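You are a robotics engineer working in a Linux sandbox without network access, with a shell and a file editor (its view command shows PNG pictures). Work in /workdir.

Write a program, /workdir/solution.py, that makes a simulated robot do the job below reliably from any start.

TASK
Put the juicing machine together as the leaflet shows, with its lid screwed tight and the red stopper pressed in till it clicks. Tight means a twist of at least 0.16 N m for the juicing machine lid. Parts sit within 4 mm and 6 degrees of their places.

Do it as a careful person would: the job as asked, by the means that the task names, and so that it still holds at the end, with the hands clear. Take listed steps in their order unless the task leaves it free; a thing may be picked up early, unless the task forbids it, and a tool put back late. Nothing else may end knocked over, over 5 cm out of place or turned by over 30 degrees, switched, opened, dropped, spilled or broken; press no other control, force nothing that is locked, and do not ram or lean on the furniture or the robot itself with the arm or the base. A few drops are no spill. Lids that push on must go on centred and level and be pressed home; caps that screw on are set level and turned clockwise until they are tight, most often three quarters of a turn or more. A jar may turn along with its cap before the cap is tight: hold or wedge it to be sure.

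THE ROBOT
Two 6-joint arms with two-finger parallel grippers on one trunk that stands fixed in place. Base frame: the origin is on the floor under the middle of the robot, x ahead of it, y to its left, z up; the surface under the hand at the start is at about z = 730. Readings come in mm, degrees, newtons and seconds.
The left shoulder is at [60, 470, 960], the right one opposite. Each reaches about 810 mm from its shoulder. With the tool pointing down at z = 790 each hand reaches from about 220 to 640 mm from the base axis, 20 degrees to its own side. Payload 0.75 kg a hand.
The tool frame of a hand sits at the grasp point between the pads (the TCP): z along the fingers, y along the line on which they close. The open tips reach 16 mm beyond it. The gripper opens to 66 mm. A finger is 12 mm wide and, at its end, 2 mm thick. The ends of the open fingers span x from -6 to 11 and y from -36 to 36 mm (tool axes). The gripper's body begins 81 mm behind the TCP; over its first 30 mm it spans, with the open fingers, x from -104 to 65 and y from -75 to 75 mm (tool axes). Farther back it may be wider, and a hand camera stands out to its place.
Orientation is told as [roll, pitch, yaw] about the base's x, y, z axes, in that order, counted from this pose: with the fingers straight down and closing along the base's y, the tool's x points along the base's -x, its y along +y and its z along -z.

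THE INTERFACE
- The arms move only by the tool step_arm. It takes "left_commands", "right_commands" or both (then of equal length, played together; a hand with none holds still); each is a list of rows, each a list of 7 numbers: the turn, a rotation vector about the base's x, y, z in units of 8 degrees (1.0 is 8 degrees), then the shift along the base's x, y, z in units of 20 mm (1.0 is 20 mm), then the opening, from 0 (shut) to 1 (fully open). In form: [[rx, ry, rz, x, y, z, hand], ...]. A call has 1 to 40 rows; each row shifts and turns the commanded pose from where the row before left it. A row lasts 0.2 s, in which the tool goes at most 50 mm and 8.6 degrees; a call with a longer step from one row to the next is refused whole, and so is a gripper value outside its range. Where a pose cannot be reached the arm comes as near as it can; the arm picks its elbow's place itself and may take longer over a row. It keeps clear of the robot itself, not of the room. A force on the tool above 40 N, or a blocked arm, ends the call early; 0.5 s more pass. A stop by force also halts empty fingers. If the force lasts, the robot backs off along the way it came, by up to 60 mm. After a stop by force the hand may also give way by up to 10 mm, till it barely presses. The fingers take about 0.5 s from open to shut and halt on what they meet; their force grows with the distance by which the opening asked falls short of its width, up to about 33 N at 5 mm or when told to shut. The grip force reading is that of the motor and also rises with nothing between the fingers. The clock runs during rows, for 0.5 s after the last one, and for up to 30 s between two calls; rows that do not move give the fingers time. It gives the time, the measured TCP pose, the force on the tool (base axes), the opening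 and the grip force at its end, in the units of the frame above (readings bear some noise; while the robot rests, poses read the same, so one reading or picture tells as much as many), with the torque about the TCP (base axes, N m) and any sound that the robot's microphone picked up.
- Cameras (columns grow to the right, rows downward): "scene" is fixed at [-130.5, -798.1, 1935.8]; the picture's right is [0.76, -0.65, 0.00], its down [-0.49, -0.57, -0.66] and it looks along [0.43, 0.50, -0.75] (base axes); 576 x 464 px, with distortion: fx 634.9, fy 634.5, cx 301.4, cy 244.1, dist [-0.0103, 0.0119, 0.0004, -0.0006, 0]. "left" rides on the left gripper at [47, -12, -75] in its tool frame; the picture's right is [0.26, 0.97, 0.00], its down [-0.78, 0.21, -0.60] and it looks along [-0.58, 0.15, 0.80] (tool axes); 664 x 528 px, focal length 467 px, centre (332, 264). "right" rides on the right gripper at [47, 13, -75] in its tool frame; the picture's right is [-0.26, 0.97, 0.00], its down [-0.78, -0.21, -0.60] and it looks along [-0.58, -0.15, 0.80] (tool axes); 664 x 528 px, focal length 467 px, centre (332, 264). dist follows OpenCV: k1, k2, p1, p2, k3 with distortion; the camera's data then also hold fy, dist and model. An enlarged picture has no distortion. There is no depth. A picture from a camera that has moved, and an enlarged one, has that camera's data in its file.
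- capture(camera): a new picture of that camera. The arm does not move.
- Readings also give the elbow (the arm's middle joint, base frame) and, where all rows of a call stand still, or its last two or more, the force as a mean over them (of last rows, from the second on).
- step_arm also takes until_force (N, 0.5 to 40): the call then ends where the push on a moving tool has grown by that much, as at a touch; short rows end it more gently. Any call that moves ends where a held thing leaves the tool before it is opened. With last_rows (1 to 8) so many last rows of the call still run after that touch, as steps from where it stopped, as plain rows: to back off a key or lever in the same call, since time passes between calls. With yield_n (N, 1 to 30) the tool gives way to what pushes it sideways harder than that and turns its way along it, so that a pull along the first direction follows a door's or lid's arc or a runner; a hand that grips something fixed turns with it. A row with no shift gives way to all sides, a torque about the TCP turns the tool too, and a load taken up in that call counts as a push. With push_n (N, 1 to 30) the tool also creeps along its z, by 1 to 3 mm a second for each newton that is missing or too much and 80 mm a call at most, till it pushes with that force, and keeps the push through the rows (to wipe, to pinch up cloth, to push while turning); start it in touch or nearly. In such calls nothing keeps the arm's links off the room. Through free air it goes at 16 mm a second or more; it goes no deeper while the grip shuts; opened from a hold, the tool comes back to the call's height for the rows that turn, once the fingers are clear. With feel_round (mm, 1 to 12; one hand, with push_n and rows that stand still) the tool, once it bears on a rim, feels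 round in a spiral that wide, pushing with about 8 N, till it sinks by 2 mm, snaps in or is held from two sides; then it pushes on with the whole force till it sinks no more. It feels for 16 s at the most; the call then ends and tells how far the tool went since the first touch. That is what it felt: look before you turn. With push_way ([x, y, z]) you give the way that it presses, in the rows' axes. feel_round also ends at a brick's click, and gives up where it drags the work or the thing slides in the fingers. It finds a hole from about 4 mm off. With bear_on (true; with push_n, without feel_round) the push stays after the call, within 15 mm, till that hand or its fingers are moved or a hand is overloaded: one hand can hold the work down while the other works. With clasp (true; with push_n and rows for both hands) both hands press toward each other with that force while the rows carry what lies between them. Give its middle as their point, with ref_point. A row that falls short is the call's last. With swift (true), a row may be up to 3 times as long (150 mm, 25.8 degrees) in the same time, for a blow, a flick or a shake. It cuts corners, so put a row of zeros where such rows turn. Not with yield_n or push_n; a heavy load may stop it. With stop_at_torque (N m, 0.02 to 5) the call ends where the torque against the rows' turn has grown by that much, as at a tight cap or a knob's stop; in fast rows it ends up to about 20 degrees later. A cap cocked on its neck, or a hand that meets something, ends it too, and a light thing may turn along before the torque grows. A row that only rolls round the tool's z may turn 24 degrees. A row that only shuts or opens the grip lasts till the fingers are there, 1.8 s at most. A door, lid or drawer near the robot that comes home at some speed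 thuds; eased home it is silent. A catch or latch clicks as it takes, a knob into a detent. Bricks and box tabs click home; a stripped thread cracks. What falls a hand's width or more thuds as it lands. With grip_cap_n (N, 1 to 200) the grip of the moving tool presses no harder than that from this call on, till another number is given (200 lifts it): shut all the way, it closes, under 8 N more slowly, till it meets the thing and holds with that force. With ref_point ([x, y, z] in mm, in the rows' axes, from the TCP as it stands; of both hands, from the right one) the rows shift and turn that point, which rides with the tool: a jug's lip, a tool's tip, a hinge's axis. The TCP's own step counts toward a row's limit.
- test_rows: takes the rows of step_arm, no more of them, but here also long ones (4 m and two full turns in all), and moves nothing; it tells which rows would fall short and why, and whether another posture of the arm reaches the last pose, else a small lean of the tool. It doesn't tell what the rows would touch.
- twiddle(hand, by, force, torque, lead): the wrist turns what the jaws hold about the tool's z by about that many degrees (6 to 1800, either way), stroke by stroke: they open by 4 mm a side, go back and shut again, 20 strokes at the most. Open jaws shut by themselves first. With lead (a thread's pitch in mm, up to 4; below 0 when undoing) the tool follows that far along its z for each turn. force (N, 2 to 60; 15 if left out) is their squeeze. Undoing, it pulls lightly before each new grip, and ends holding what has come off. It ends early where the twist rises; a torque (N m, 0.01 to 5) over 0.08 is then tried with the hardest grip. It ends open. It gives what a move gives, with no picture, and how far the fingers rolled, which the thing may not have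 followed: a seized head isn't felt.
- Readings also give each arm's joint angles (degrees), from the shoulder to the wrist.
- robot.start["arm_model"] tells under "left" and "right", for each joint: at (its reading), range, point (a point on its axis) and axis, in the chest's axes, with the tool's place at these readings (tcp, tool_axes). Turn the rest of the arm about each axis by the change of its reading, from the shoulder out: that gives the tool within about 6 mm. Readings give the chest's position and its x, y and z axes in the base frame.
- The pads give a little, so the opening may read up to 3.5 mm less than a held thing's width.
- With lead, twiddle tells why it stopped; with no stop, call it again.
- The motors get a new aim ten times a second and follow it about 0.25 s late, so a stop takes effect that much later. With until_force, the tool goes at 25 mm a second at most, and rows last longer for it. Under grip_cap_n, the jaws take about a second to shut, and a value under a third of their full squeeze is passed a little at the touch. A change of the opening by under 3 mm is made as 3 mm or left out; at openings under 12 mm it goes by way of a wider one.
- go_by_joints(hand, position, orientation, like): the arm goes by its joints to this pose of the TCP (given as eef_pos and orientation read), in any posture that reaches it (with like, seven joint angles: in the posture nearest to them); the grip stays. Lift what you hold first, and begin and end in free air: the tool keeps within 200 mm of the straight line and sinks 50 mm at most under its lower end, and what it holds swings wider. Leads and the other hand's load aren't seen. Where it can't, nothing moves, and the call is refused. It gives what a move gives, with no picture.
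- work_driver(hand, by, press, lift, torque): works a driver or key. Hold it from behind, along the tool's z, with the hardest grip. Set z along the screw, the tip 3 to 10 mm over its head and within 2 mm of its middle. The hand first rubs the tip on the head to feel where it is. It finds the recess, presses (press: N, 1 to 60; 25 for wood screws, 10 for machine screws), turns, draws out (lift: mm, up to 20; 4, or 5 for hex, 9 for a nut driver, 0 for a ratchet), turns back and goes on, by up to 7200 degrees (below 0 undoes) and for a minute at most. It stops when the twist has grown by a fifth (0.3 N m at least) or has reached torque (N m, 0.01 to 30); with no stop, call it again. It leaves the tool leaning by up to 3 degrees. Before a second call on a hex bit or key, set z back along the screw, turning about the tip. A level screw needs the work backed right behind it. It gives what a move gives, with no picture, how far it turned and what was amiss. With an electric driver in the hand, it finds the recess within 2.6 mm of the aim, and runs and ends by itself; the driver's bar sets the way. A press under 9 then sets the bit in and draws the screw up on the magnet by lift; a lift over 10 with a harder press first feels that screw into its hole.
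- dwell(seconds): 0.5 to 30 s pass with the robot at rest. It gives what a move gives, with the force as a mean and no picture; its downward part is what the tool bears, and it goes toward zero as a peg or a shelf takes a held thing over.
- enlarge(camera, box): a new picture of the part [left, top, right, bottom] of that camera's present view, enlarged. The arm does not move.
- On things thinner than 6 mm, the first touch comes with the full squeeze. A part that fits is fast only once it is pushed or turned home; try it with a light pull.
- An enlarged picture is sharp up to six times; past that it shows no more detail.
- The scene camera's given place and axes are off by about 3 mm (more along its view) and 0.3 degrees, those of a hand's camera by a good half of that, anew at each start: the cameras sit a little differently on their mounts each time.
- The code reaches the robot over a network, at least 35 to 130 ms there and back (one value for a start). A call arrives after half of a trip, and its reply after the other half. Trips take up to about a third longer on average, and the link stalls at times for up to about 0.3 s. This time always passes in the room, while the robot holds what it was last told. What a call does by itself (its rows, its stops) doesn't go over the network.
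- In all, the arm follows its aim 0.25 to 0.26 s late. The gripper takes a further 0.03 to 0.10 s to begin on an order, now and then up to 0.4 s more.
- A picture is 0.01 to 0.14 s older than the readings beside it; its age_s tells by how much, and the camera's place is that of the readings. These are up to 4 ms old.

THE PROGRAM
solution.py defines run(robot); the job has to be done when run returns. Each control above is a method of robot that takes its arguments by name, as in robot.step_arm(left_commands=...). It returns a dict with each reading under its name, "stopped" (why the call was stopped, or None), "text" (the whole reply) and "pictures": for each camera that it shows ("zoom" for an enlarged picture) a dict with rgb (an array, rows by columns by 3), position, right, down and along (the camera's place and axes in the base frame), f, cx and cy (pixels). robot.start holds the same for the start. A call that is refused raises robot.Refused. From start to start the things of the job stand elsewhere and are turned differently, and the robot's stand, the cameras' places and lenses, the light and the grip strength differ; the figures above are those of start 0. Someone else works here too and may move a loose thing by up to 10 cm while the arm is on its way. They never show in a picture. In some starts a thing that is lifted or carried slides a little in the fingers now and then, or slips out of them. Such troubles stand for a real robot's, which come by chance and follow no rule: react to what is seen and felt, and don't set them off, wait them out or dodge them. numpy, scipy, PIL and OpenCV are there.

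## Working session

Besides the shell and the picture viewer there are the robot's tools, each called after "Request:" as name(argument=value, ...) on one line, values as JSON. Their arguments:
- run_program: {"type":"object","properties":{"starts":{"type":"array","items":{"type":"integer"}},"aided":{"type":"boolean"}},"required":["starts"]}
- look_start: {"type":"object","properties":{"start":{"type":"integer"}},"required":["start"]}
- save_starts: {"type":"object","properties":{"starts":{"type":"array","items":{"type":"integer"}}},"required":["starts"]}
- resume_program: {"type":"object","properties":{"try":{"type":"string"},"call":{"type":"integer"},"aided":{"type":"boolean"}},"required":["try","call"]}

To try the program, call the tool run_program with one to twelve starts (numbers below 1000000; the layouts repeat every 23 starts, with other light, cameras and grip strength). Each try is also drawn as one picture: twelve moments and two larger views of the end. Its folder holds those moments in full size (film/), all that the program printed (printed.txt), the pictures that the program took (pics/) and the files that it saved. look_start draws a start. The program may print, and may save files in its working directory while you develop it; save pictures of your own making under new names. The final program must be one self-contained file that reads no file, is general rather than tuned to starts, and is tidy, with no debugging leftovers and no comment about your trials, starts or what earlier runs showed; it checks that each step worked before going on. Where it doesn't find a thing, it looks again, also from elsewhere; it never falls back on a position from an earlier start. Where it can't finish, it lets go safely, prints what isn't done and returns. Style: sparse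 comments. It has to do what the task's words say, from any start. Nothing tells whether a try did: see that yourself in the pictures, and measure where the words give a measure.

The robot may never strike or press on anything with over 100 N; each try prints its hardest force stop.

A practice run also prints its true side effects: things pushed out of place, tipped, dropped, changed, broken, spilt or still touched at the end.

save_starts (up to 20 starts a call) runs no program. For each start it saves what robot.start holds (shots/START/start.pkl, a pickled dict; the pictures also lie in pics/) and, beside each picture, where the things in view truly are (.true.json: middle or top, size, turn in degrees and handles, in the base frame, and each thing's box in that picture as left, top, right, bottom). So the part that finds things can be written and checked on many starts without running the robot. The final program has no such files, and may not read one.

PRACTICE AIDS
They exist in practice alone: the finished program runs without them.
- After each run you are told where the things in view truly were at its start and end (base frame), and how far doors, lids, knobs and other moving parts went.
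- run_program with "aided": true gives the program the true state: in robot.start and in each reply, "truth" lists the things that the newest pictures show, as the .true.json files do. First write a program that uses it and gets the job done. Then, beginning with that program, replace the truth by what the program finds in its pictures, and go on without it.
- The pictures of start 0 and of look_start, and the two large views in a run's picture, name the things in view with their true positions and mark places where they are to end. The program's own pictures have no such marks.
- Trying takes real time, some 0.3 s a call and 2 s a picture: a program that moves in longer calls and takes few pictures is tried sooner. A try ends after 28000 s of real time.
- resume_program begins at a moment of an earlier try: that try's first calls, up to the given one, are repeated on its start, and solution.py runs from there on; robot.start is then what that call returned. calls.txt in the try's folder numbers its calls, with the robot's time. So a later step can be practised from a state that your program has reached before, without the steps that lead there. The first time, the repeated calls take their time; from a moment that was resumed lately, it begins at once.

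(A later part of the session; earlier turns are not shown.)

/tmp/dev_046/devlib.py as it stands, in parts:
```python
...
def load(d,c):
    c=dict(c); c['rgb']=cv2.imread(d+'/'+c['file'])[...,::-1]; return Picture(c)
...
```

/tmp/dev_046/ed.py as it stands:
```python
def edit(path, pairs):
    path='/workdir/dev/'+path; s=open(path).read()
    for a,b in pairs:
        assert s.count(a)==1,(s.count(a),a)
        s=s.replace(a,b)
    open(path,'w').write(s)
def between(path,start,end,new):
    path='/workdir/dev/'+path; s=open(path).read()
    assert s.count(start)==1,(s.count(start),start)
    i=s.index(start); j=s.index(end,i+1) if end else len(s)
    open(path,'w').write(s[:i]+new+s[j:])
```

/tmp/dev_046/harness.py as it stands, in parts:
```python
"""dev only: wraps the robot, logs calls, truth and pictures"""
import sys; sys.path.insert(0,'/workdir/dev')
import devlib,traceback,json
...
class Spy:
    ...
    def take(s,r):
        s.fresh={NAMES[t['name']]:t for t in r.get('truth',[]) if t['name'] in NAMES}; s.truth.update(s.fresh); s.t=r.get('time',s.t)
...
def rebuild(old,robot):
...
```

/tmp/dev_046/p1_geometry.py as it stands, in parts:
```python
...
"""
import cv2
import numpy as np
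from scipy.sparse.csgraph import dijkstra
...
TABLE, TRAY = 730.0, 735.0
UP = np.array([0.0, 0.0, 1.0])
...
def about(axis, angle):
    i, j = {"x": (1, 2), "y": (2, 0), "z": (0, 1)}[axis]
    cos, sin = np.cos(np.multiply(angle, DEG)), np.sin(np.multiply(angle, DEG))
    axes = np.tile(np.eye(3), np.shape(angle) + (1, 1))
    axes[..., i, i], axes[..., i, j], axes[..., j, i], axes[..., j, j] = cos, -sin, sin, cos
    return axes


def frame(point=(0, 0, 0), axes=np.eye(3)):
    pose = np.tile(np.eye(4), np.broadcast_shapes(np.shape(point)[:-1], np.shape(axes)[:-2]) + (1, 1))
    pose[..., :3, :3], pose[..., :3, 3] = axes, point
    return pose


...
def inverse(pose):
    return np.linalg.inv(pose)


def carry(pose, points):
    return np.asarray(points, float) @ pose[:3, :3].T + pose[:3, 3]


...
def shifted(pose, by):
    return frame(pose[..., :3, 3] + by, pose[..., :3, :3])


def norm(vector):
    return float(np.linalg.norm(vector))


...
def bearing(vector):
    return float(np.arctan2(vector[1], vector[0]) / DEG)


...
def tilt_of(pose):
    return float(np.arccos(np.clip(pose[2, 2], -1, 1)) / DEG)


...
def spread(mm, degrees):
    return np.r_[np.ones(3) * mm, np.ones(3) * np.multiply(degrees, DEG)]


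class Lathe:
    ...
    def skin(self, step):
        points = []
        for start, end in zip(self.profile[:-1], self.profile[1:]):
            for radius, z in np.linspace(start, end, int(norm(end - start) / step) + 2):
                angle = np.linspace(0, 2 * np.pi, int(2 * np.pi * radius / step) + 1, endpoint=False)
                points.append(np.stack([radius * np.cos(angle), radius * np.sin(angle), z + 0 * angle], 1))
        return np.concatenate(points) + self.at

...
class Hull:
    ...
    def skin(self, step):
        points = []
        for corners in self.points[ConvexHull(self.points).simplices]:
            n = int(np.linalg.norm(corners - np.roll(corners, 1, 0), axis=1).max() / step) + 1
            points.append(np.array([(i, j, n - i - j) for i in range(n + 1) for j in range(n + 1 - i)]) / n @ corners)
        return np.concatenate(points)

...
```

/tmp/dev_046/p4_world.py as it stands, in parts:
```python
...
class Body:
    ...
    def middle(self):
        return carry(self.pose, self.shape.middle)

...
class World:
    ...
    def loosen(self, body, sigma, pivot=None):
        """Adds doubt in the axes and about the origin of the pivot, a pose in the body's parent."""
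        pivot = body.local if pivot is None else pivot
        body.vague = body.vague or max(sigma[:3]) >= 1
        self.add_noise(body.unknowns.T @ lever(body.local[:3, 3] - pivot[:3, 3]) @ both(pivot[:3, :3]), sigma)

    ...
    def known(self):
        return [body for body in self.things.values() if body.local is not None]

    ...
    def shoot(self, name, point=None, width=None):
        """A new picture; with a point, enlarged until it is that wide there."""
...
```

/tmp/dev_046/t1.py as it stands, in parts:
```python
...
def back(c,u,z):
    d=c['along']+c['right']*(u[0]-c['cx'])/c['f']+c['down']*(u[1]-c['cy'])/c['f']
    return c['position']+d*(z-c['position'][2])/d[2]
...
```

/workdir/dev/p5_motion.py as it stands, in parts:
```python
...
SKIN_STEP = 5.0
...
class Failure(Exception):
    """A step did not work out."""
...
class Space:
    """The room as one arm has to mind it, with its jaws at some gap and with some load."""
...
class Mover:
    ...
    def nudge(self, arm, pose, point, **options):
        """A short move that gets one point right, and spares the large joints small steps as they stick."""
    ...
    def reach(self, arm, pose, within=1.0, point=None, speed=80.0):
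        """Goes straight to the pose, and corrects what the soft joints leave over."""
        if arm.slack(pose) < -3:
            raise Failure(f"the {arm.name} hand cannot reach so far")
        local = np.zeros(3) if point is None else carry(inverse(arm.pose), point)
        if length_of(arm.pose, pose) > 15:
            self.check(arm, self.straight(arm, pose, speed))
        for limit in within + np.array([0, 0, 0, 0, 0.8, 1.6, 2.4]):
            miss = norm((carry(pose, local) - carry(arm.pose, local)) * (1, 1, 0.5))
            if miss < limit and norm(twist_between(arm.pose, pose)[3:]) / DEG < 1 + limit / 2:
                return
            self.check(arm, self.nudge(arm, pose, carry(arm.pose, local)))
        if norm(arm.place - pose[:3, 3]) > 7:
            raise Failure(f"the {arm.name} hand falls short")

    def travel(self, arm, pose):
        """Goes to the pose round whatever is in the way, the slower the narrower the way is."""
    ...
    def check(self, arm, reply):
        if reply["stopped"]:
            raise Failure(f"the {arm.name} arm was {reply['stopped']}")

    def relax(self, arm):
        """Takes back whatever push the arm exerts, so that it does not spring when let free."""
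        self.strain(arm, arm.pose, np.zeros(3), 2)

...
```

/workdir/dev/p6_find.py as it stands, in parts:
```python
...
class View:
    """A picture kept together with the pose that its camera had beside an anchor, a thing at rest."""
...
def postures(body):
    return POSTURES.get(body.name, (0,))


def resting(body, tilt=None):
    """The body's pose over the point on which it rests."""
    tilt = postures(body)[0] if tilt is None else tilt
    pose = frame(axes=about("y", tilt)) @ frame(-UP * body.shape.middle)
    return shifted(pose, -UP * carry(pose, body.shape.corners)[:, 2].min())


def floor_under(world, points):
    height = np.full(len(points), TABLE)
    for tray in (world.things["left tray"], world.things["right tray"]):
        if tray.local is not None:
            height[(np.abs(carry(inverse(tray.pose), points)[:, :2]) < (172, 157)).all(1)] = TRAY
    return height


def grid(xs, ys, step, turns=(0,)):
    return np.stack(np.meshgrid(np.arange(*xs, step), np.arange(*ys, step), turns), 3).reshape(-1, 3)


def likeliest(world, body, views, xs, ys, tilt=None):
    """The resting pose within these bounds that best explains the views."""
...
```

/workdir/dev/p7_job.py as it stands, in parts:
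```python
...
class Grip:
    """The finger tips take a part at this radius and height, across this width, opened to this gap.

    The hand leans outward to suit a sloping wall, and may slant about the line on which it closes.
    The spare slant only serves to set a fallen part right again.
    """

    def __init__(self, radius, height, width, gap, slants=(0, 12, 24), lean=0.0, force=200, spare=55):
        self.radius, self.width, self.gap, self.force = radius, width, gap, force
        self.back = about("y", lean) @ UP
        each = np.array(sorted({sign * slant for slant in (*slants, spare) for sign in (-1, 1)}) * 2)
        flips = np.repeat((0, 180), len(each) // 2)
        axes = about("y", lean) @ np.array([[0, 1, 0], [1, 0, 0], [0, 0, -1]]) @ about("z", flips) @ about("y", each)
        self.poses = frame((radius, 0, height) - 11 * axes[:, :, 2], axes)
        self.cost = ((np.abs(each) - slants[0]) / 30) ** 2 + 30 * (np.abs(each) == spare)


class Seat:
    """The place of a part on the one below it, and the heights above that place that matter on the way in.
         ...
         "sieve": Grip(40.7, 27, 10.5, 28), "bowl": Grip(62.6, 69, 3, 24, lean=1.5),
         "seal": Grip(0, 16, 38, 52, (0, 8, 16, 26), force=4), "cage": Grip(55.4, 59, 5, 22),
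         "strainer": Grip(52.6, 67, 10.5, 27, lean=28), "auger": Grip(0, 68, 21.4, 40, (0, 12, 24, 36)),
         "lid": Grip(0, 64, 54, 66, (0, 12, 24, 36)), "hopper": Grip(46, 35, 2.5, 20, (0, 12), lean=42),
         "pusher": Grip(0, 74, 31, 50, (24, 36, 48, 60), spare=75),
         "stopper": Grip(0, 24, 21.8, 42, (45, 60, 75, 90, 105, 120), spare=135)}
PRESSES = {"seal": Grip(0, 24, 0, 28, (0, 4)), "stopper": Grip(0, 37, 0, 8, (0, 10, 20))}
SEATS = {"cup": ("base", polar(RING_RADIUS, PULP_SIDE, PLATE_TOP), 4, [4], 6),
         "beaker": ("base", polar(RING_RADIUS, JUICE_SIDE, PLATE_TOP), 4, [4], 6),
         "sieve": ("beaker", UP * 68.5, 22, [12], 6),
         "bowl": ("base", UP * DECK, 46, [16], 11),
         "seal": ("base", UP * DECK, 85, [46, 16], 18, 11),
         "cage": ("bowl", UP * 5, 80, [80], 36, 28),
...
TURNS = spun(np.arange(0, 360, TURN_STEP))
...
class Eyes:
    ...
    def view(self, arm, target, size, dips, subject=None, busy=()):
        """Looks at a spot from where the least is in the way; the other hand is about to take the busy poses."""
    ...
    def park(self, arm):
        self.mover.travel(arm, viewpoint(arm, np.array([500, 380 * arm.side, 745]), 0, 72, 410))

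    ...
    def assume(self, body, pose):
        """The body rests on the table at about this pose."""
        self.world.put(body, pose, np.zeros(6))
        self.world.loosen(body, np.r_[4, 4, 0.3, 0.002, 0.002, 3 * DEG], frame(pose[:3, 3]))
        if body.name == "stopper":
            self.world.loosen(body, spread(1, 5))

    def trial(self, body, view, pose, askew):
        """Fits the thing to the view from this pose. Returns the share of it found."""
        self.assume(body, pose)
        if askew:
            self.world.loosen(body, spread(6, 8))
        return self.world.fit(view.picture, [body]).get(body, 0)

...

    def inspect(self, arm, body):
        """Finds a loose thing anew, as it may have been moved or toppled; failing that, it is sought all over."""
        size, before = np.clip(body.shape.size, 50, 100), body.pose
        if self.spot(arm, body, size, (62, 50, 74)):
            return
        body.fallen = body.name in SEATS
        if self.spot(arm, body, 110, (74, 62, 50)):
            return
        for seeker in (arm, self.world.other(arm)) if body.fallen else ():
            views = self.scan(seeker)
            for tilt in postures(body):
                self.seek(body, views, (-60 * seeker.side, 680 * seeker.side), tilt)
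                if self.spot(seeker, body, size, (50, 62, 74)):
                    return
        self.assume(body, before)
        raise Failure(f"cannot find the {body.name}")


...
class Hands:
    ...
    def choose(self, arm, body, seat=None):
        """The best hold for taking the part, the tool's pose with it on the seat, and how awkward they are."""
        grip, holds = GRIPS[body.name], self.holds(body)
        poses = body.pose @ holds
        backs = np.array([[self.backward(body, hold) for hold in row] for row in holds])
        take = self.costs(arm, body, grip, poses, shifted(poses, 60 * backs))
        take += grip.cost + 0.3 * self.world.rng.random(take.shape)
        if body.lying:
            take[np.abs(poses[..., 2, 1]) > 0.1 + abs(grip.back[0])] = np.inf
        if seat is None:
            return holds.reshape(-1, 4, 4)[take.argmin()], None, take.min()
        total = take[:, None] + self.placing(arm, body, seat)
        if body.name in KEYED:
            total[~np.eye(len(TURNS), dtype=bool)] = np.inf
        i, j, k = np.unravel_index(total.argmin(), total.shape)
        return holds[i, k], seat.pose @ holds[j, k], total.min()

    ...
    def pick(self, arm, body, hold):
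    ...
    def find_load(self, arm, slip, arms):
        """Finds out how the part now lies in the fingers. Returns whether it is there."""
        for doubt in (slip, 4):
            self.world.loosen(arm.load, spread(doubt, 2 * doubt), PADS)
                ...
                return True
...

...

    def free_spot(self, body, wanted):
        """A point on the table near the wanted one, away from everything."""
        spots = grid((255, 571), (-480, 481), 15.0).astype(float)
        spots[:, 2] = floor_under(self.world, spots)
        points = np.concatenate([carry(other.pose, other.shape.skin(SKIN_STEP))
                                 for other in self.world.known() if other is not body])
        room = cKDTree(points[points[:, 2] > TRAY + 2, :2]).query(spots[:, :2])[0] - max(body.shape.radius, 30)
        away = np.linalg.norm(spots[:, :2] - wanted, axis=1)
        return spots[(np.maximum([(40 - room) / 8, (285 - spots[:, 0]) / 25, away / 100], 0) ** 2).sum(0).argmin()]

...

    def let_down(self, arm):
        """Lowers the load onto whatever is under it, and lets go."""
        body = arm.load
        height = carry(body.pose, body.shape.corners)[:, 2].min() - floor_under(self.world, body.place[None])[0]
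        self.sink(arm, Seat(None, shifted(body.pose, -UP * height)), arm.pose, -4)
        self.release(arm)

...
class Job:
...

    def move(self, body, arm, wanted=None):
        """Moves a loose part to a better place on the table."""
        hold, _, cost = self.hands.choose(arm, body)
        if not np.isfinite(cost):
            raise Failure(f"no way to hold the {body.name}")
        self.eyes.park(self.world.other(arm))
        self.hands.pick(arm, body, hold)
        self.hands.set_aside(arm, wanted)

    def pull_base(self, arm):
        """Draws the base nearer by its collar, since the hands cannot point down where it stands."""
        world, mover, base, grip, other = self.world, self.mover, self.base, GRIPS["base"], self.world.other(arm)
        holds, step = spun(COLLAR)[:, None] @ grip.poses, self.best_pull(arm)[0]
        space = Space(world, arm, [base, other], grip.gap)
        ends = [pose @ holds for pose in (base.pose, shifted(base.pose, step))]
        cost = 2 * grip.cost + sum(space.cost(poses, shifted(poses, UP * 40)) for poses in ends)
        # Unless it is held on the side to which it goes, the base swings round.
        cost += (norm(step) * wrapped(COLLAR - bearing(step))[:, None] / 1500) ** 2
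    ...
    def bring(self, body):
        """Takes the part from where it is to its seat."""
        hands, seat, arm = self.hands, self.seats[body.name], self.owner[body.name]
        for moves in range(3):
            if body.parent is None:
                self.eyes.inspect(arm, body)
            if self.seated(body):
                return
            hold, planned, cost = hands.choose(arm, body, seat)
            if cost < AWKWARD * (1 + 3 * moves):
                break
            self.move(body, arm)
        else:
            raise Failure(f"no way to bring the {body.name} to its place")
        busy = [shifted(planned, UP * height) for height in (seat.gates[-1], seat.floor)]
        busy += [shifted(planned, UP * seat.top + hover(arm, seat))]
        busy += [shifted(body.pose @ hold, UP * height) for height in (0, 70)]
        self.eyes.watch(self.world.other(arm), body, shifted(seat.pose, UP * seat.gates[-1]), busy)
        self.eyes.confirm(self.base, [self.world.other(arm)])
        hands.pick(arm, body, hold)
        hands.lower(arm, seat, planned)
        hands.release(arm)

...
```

```bash
cd /workdir; python3 - <<'EOF'
import sys; sys.path.insert(0,'/workdir/dev')
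from ed import *
edit('p5_motion.py',[
('''                return
            self.check(arm, self.nudge(arm, pose, carry(arm.pose, local)))
''','''                return
            if norm(arm.force) > 22:
                self.relax(arm)
                raise Failure(f"the {arm.name} hand meets something")
            self.check(arm, self.nudge(arm, pose, carry(arm.pose, local)))
''')])
edit('p7_job.py',[
('''    The spare slant only serves to set a fallen part right again.
''','''    The spare slants only serve to set a fallen part right again.
'''),
('lean=0.0, force=200, spare=55):','lean=0.0, force=200, spare=(42, 55)):'),
('for slant in (*slants, spare) for','for slant in slants + spare for'),
('30 * (np.abs(each) == spare)','30 * np.isin(np.abs(each), spare)'),
('''         "seal": Grip(0, 16, 38, 52, (0, 8, 16, 26), force=4), "cage": Grip(55.4, 59, 5, 22),
         "strainer": Grip(52.6, 67, 10.5, 27, lean=28), "auger": Grip(0, 68, 21.4, 40, (0, 12, 24, 36)),
         "lid": Grip(0, 64, 54, 66, (0, 12, 24, 36)), "hopper": Grip(46, 35, 2.5, 20, (0, 12), lean=42),
         "pusher": Grip(0, 74, 31, 50, (24, 36, 48, 60), spare=75),
         "stopper": Grip(0, 24, 21.8, 42, (45, 60, 75, 90, 105, 120), spare=135)}
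PRESSES = {"seal": Grip(0, 24, 0, 28, (0, 4)), "stopper": Grip(0, 37, 0, 8, (0, 10, 20))}
''','''         "seal": Grip(0, 16, 38, 52, (0, 8, 16, 26), force=4, spare=(45, 60, 75, 90, 105, 120)),
         "cage": Grip(55.4, 59, 5, 22), "strainer": Grip(52.6, 67, 10.5, 27, lean=28),
         "auger": Grip(0, 68, 21.4, 40, (0, 12, 24, 36), spare=(50, 65, 80)),
         "lid": Grip(0, 64, 54, 66, (0, 12, 24, 36), spare=(50, 65, 80)),
         "hopper": Grip(46, 35, 2.5, 20, (0, 12), lean=42),
         "pusher": Grip(0, 74, 31, 50, (24, 36, 48, 60), spare=(75, 90)),
         "stopper": Grip(0, 24, 21.8, 42, (45, 60, 75, 90, 105, 120), spare=(135,))}
PRESSES = {"seal": Grip(0, 24, 0, 28, (0, 4), spare=()), "stopper": Grip(0, 37, 0, 8, (0, 10, 20), spare=(55,))}
'''),
('''            take[np.abs(poses[..., 2, 1]) > 0.1 + abs(grip.back[0])] = np.inf
''','''            askew = np.maximum(np.abs(poses[..., 2, 1]) - abs(grip.back[0]), 0)
            take += np.where(askew < 0.55, (askew / 0.07) ** 2, np.inf)
'''),
])
between('p7_job.py','    def trial(self, body, view, pose, askew):','    def inspect(self, arm, body):','''    def trial(self, body, views, pose, askew):
        """Fits the thing to the views from this pose. Returns the share of it found in each."""
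        self.assume(body, pose)
        if askew:
            self.world.loosen(body, spread(6, 8))
        return [self.world.fit(view.picture, [body]).get(body, 0) for view in views]

    def refind(self, body, views):
        """Searches fresh views round the place where a loose thing was. Returns whether it is found."""
        before, bounds = body.pose, body.middle[:2, None] + (-130, 130)
        tilts = postures(body) if body.fallen else [min(postures(body), key=lambda tilt: abs(tilt - tilt_of(before)))]
        poses = [before] + [likeliest(self.world, body, views, *bounds, tilt) for tilt in tilts]
        for askew in (body.fallen, True):
            best = max(poses, key=lambda pose: sum(self.trial(body, views, pose, askew)) - tilt_of(pose) / 900)
            if max(self.trial(body, views, best, askew)) > FOUND:
                body.vague = body.fallen = False
                return True
        self.assume(body, before)
        return False

    def spot(self, arm, body, size, dips):
        """Looks for a loose thing from near by, and for neighbours that have shifted too. Returns whether it is found."""
        world, body.vague = self.world, True
        found = self.view(arm, body.middle, size, dips, body)
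        views = [View(world, world.picture, world.cameras[arm.name])]
        if body.fallen:
            views.append(View(world, world.shoot("scene", body.middle, 340), world.cameras["scene"]))
        if not self.refind(body, views):
            return False
        for other, share in found.items():
            if other.name in SEATS and other is not body and not other.parent and share < SEEN / 2 \\
                    and norm(other.place - body.place) < 160:
                self.refind(other, views)
        return True

''')
between('p7_job.py','    def free_spot(self, body, wanted):','    def let_down(self, arm):','''    def free_spot(self, arm, body, wanted=None):
        """A point on the table away from everything, near the wanted one or else handy for this arm."""
        spots = grid((255, 571), (-480, 481), 15.0).astype(float)
        spots[:, 2] = floor_under(self.world, spots)
        points = np.concatenate([carry(other.pose, other.shape.skin(SKIN_STEP))
                                 for other in self.world.known() if other is not body])
        room = cKDTree(points[points[:, 2] > TRAY + 2, :2]).query(spots[:, :2])[0] - max(body.shape.radius, 30)
        away = np.linalg.norm(spots[:, :2] - (wanted or (380, 340 * arm.side)), axis=1)
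        return spots[(np.maximum([(40 - room) / 8, (285 - spots[:, 0]) / 25, away / 100], 0) ** 2).sum(0).argmin()]

    def landing(self, arm, spot):
        """The pose in which to set the load down. One that cannot be stood up is laid with its top toward the arm."""
        body, angles = arm.load, np.arange(-180, 180, 15)[:, None]
        ways, space = frame(spot, about("z", bearing(arm.shoulder - spot) + angles)), Space(self.world, arm, [body])
        for tilt in postures(body):
            poses = ways @ resting(body, tilt) @ (TURNS if tilt else TURNS[:1])
            tools = poses @ inverse(body.local)
            cost = space.cost(tools, shifted(tools, UP * 30))
            if tilt:
                cost += (angles / 30) ** 2 + (tools[..., 2, 1] / 0.1) ** 2
            if np.isfinite(cost.min()):
                return poses.reshape(-1, 4, 4)[cost.argmin()]
        raise Failure(f"no way to set the {body.name} down")

    def set_aside(self, arm, wanted=None):
        """Sets the load down where it is easy to take again."""
        body = arm.load
        pose = self.landing(arm, self.free_spot(arm, body, wanted))
        self.mover.travel(arm, shifted(pose @ inverse(body.local), UP * 30))
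        self.find_load(arm, 1.5, [arm])
        self.mover.reach(arm, shifted(pose @ inverse(body.local), UP * 8), 2.0, speed=40)
        self.let_down(arm)
        self.eyes.assume(body, pose)

''')
between('p7_job.py','    def move(self, body, arm, wanted=None):','    def pull_base(self, arm):','''    def move(self, body, first, wanted=None):
        """Moves a loose part to a better place on the table, and stands it up if it has toppled.

        Where the first arm cannot take it, the part goes over to the other one.
        """
        toppled = body.lying and postures(body)[0] == 0
        for arm, upright in product((first, self.world.other(first)), (True, False) if toppled else (False,)):
            seat = Seat(None, frame(self.hands.free_spot(arm, body, wanted))) if upright else None
            hold, _, cost = self.hands.choose(arm, body, seat)
            if np.isfinite(cost):
                break
        else:
            raise Failure(f"no way to hold the {body.name}")
        if arm is not first:
            self.owner[body.name] = arm
        self.eyes.park(self.world.other(arm))
        self.hands.pick(arm, body, hold)
        self.hands.set_aside(arm, wanted)

''')
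edit('p7_job.py',[
('''        hands, seat, arm = self.hands, self.seats[body.name], self.owner[body.name]
        for moves in range(3):
''','''        hands, seat = self.hands, self.seats[body.name]
        for moves in range(3):
            arm = self.owner[body.name]
''')])
edit('p1_geometry.py',[('''import cv2
''','''from itertools import product

import cv2
''')])
EOF
cat > /tmp/h1.py <<'EOF'
import sys; sys.path.insert(0,'/workdir/dev')
from harness import *
import harness
for run,name,mid,tilt,d in (('047_start3','pusher',(434,114,762),93,-50),('047_start8','pusher',(222,65,757),83,-102),('047_start8','seal',(415,-195,750),92,65),('047_start10','seal',(368,-193,750),92,-167),('047_start10','seal',(420,-330,754),92,0)):
    n0,old=pickle.load(open('/workdir/runs/%s/ck_drop_%s.pkl'%(run,name),'rb')); job=rebuild(old,None); b=job.things[name]
    b.local=frame(mid,about('z',d)@about('y',tilt))@frame(-b.shape.middle)
    for arm in job.arms.values():
        for up in (1,0):
            seat=Seat(None,frame(job.hands.free_spot(arm,b))) if up else None
            t=time.time(); hold,_,c=job.hands.choose(arm,b,seat)
            r=''
            if np.isfinite(c):
                keep=b.local; arm.load=b; b.parent=arm; b.local=inverse(hold)
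                try: p=job.hands.landing(arm,job.hands.free_spot(arm,b)); r='land tilt %.0f dir %.0f'%(tilt_of(p),bearing(p[:3,2]))
                except Failure as e: r=e
                b.parent=arm.load=None; b.local=keep
                print(run,name,arm.name,'upright' if up else 'any','cost %.1f'%c,'slant %.0f'%(180-tilt_of(hold)),(b.pose@hold)[:3,2],r,'%.1fs'%(time.time()-t))
    print('--')
EOF
python3 /tmp/h1.py
```

```text
047_start3 pusher left any cost 52.9 slant 90 [-0.23 -0.13 -0.96] land tilt 83 dir 134 0.3s
047_start3 pusher right any cost 89.6 slant 75 [ 0.18  0.54 -0.82] land tilt 83 dir -109 0.3s
--
047_start8 pusher left upright cost 64.3 slant 90 [-0.28 -0.06 -0.96] land tilt 0 dir 0 0.4s
047_start8 pusher left any cost 62.0 slant 90 [-0.28 -0.06 -0.96] land tilt 0 dir 0 0.1s
047_start8 pusher right upright cost 56.3 slant 60 [-0.34  0.49 -0.81] land tilt 0 dir 0 0.5s
047_start8 pusher right any cost 56.3 slant 60 [-0.34  0.49 -0.81] land tilt 0 dir 0 0.2s
--
--
047_start10 seal right any cost 35.8 slant 45 [ 0.71  0.16 -0.68] no way to set the seal down 0.7s
--
--
```

```bash
cd /workdir; ls; ls dev; wc -l dev/p*.py; ls runs | tail -20
```

```text
dev
mont.py
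pics
runs
shots
solution.py
start0
C.py
L.sh
R.py
S.sh
V.py
__pycache__
build.py
c1.py
c2.py
c3.py
c4.py
c5.py
c6.py
c7.py
c8.py
c9.py
d1.py
d2.py
d3.py
d4.py
d5.py
devlib.py
dry.py
dryall.sh
e1.py
e2.py
ed.py
f0.py
f1.py
f2.py
f3.py
f4.py
g1.py
g2.py
g3.py
harness.py
l1.py
old_p7.txt
p1_geometry.py
p2_shapes.py
p3_vision.py
p4_world.py
p5_motion.py
p6_find.py
p7_job.py
replay.py
resid.sh
s1.py
sol_full.py
t1.py
t2.py
t3.py
t4.py
x0.py
   245 dev/p1_geometry.py
    97 dev/p2_shapes.py
   172 dev/p3_vision.py
   268 dev/p4_world.py
   258 dev/p5_motion.py
   134 dev/p6_find.py
   793 dev/p7_job.py
  1967 total
044_start43
044_start44
044_start45
045_start100
045_start101
045_start102
046_start0
046_start103
046_start104
046_start105
046_start106
046_start107
046_start108
046_start109
046_start110
046_start38
047_start10
047_start13
047_start3
047_start8
```

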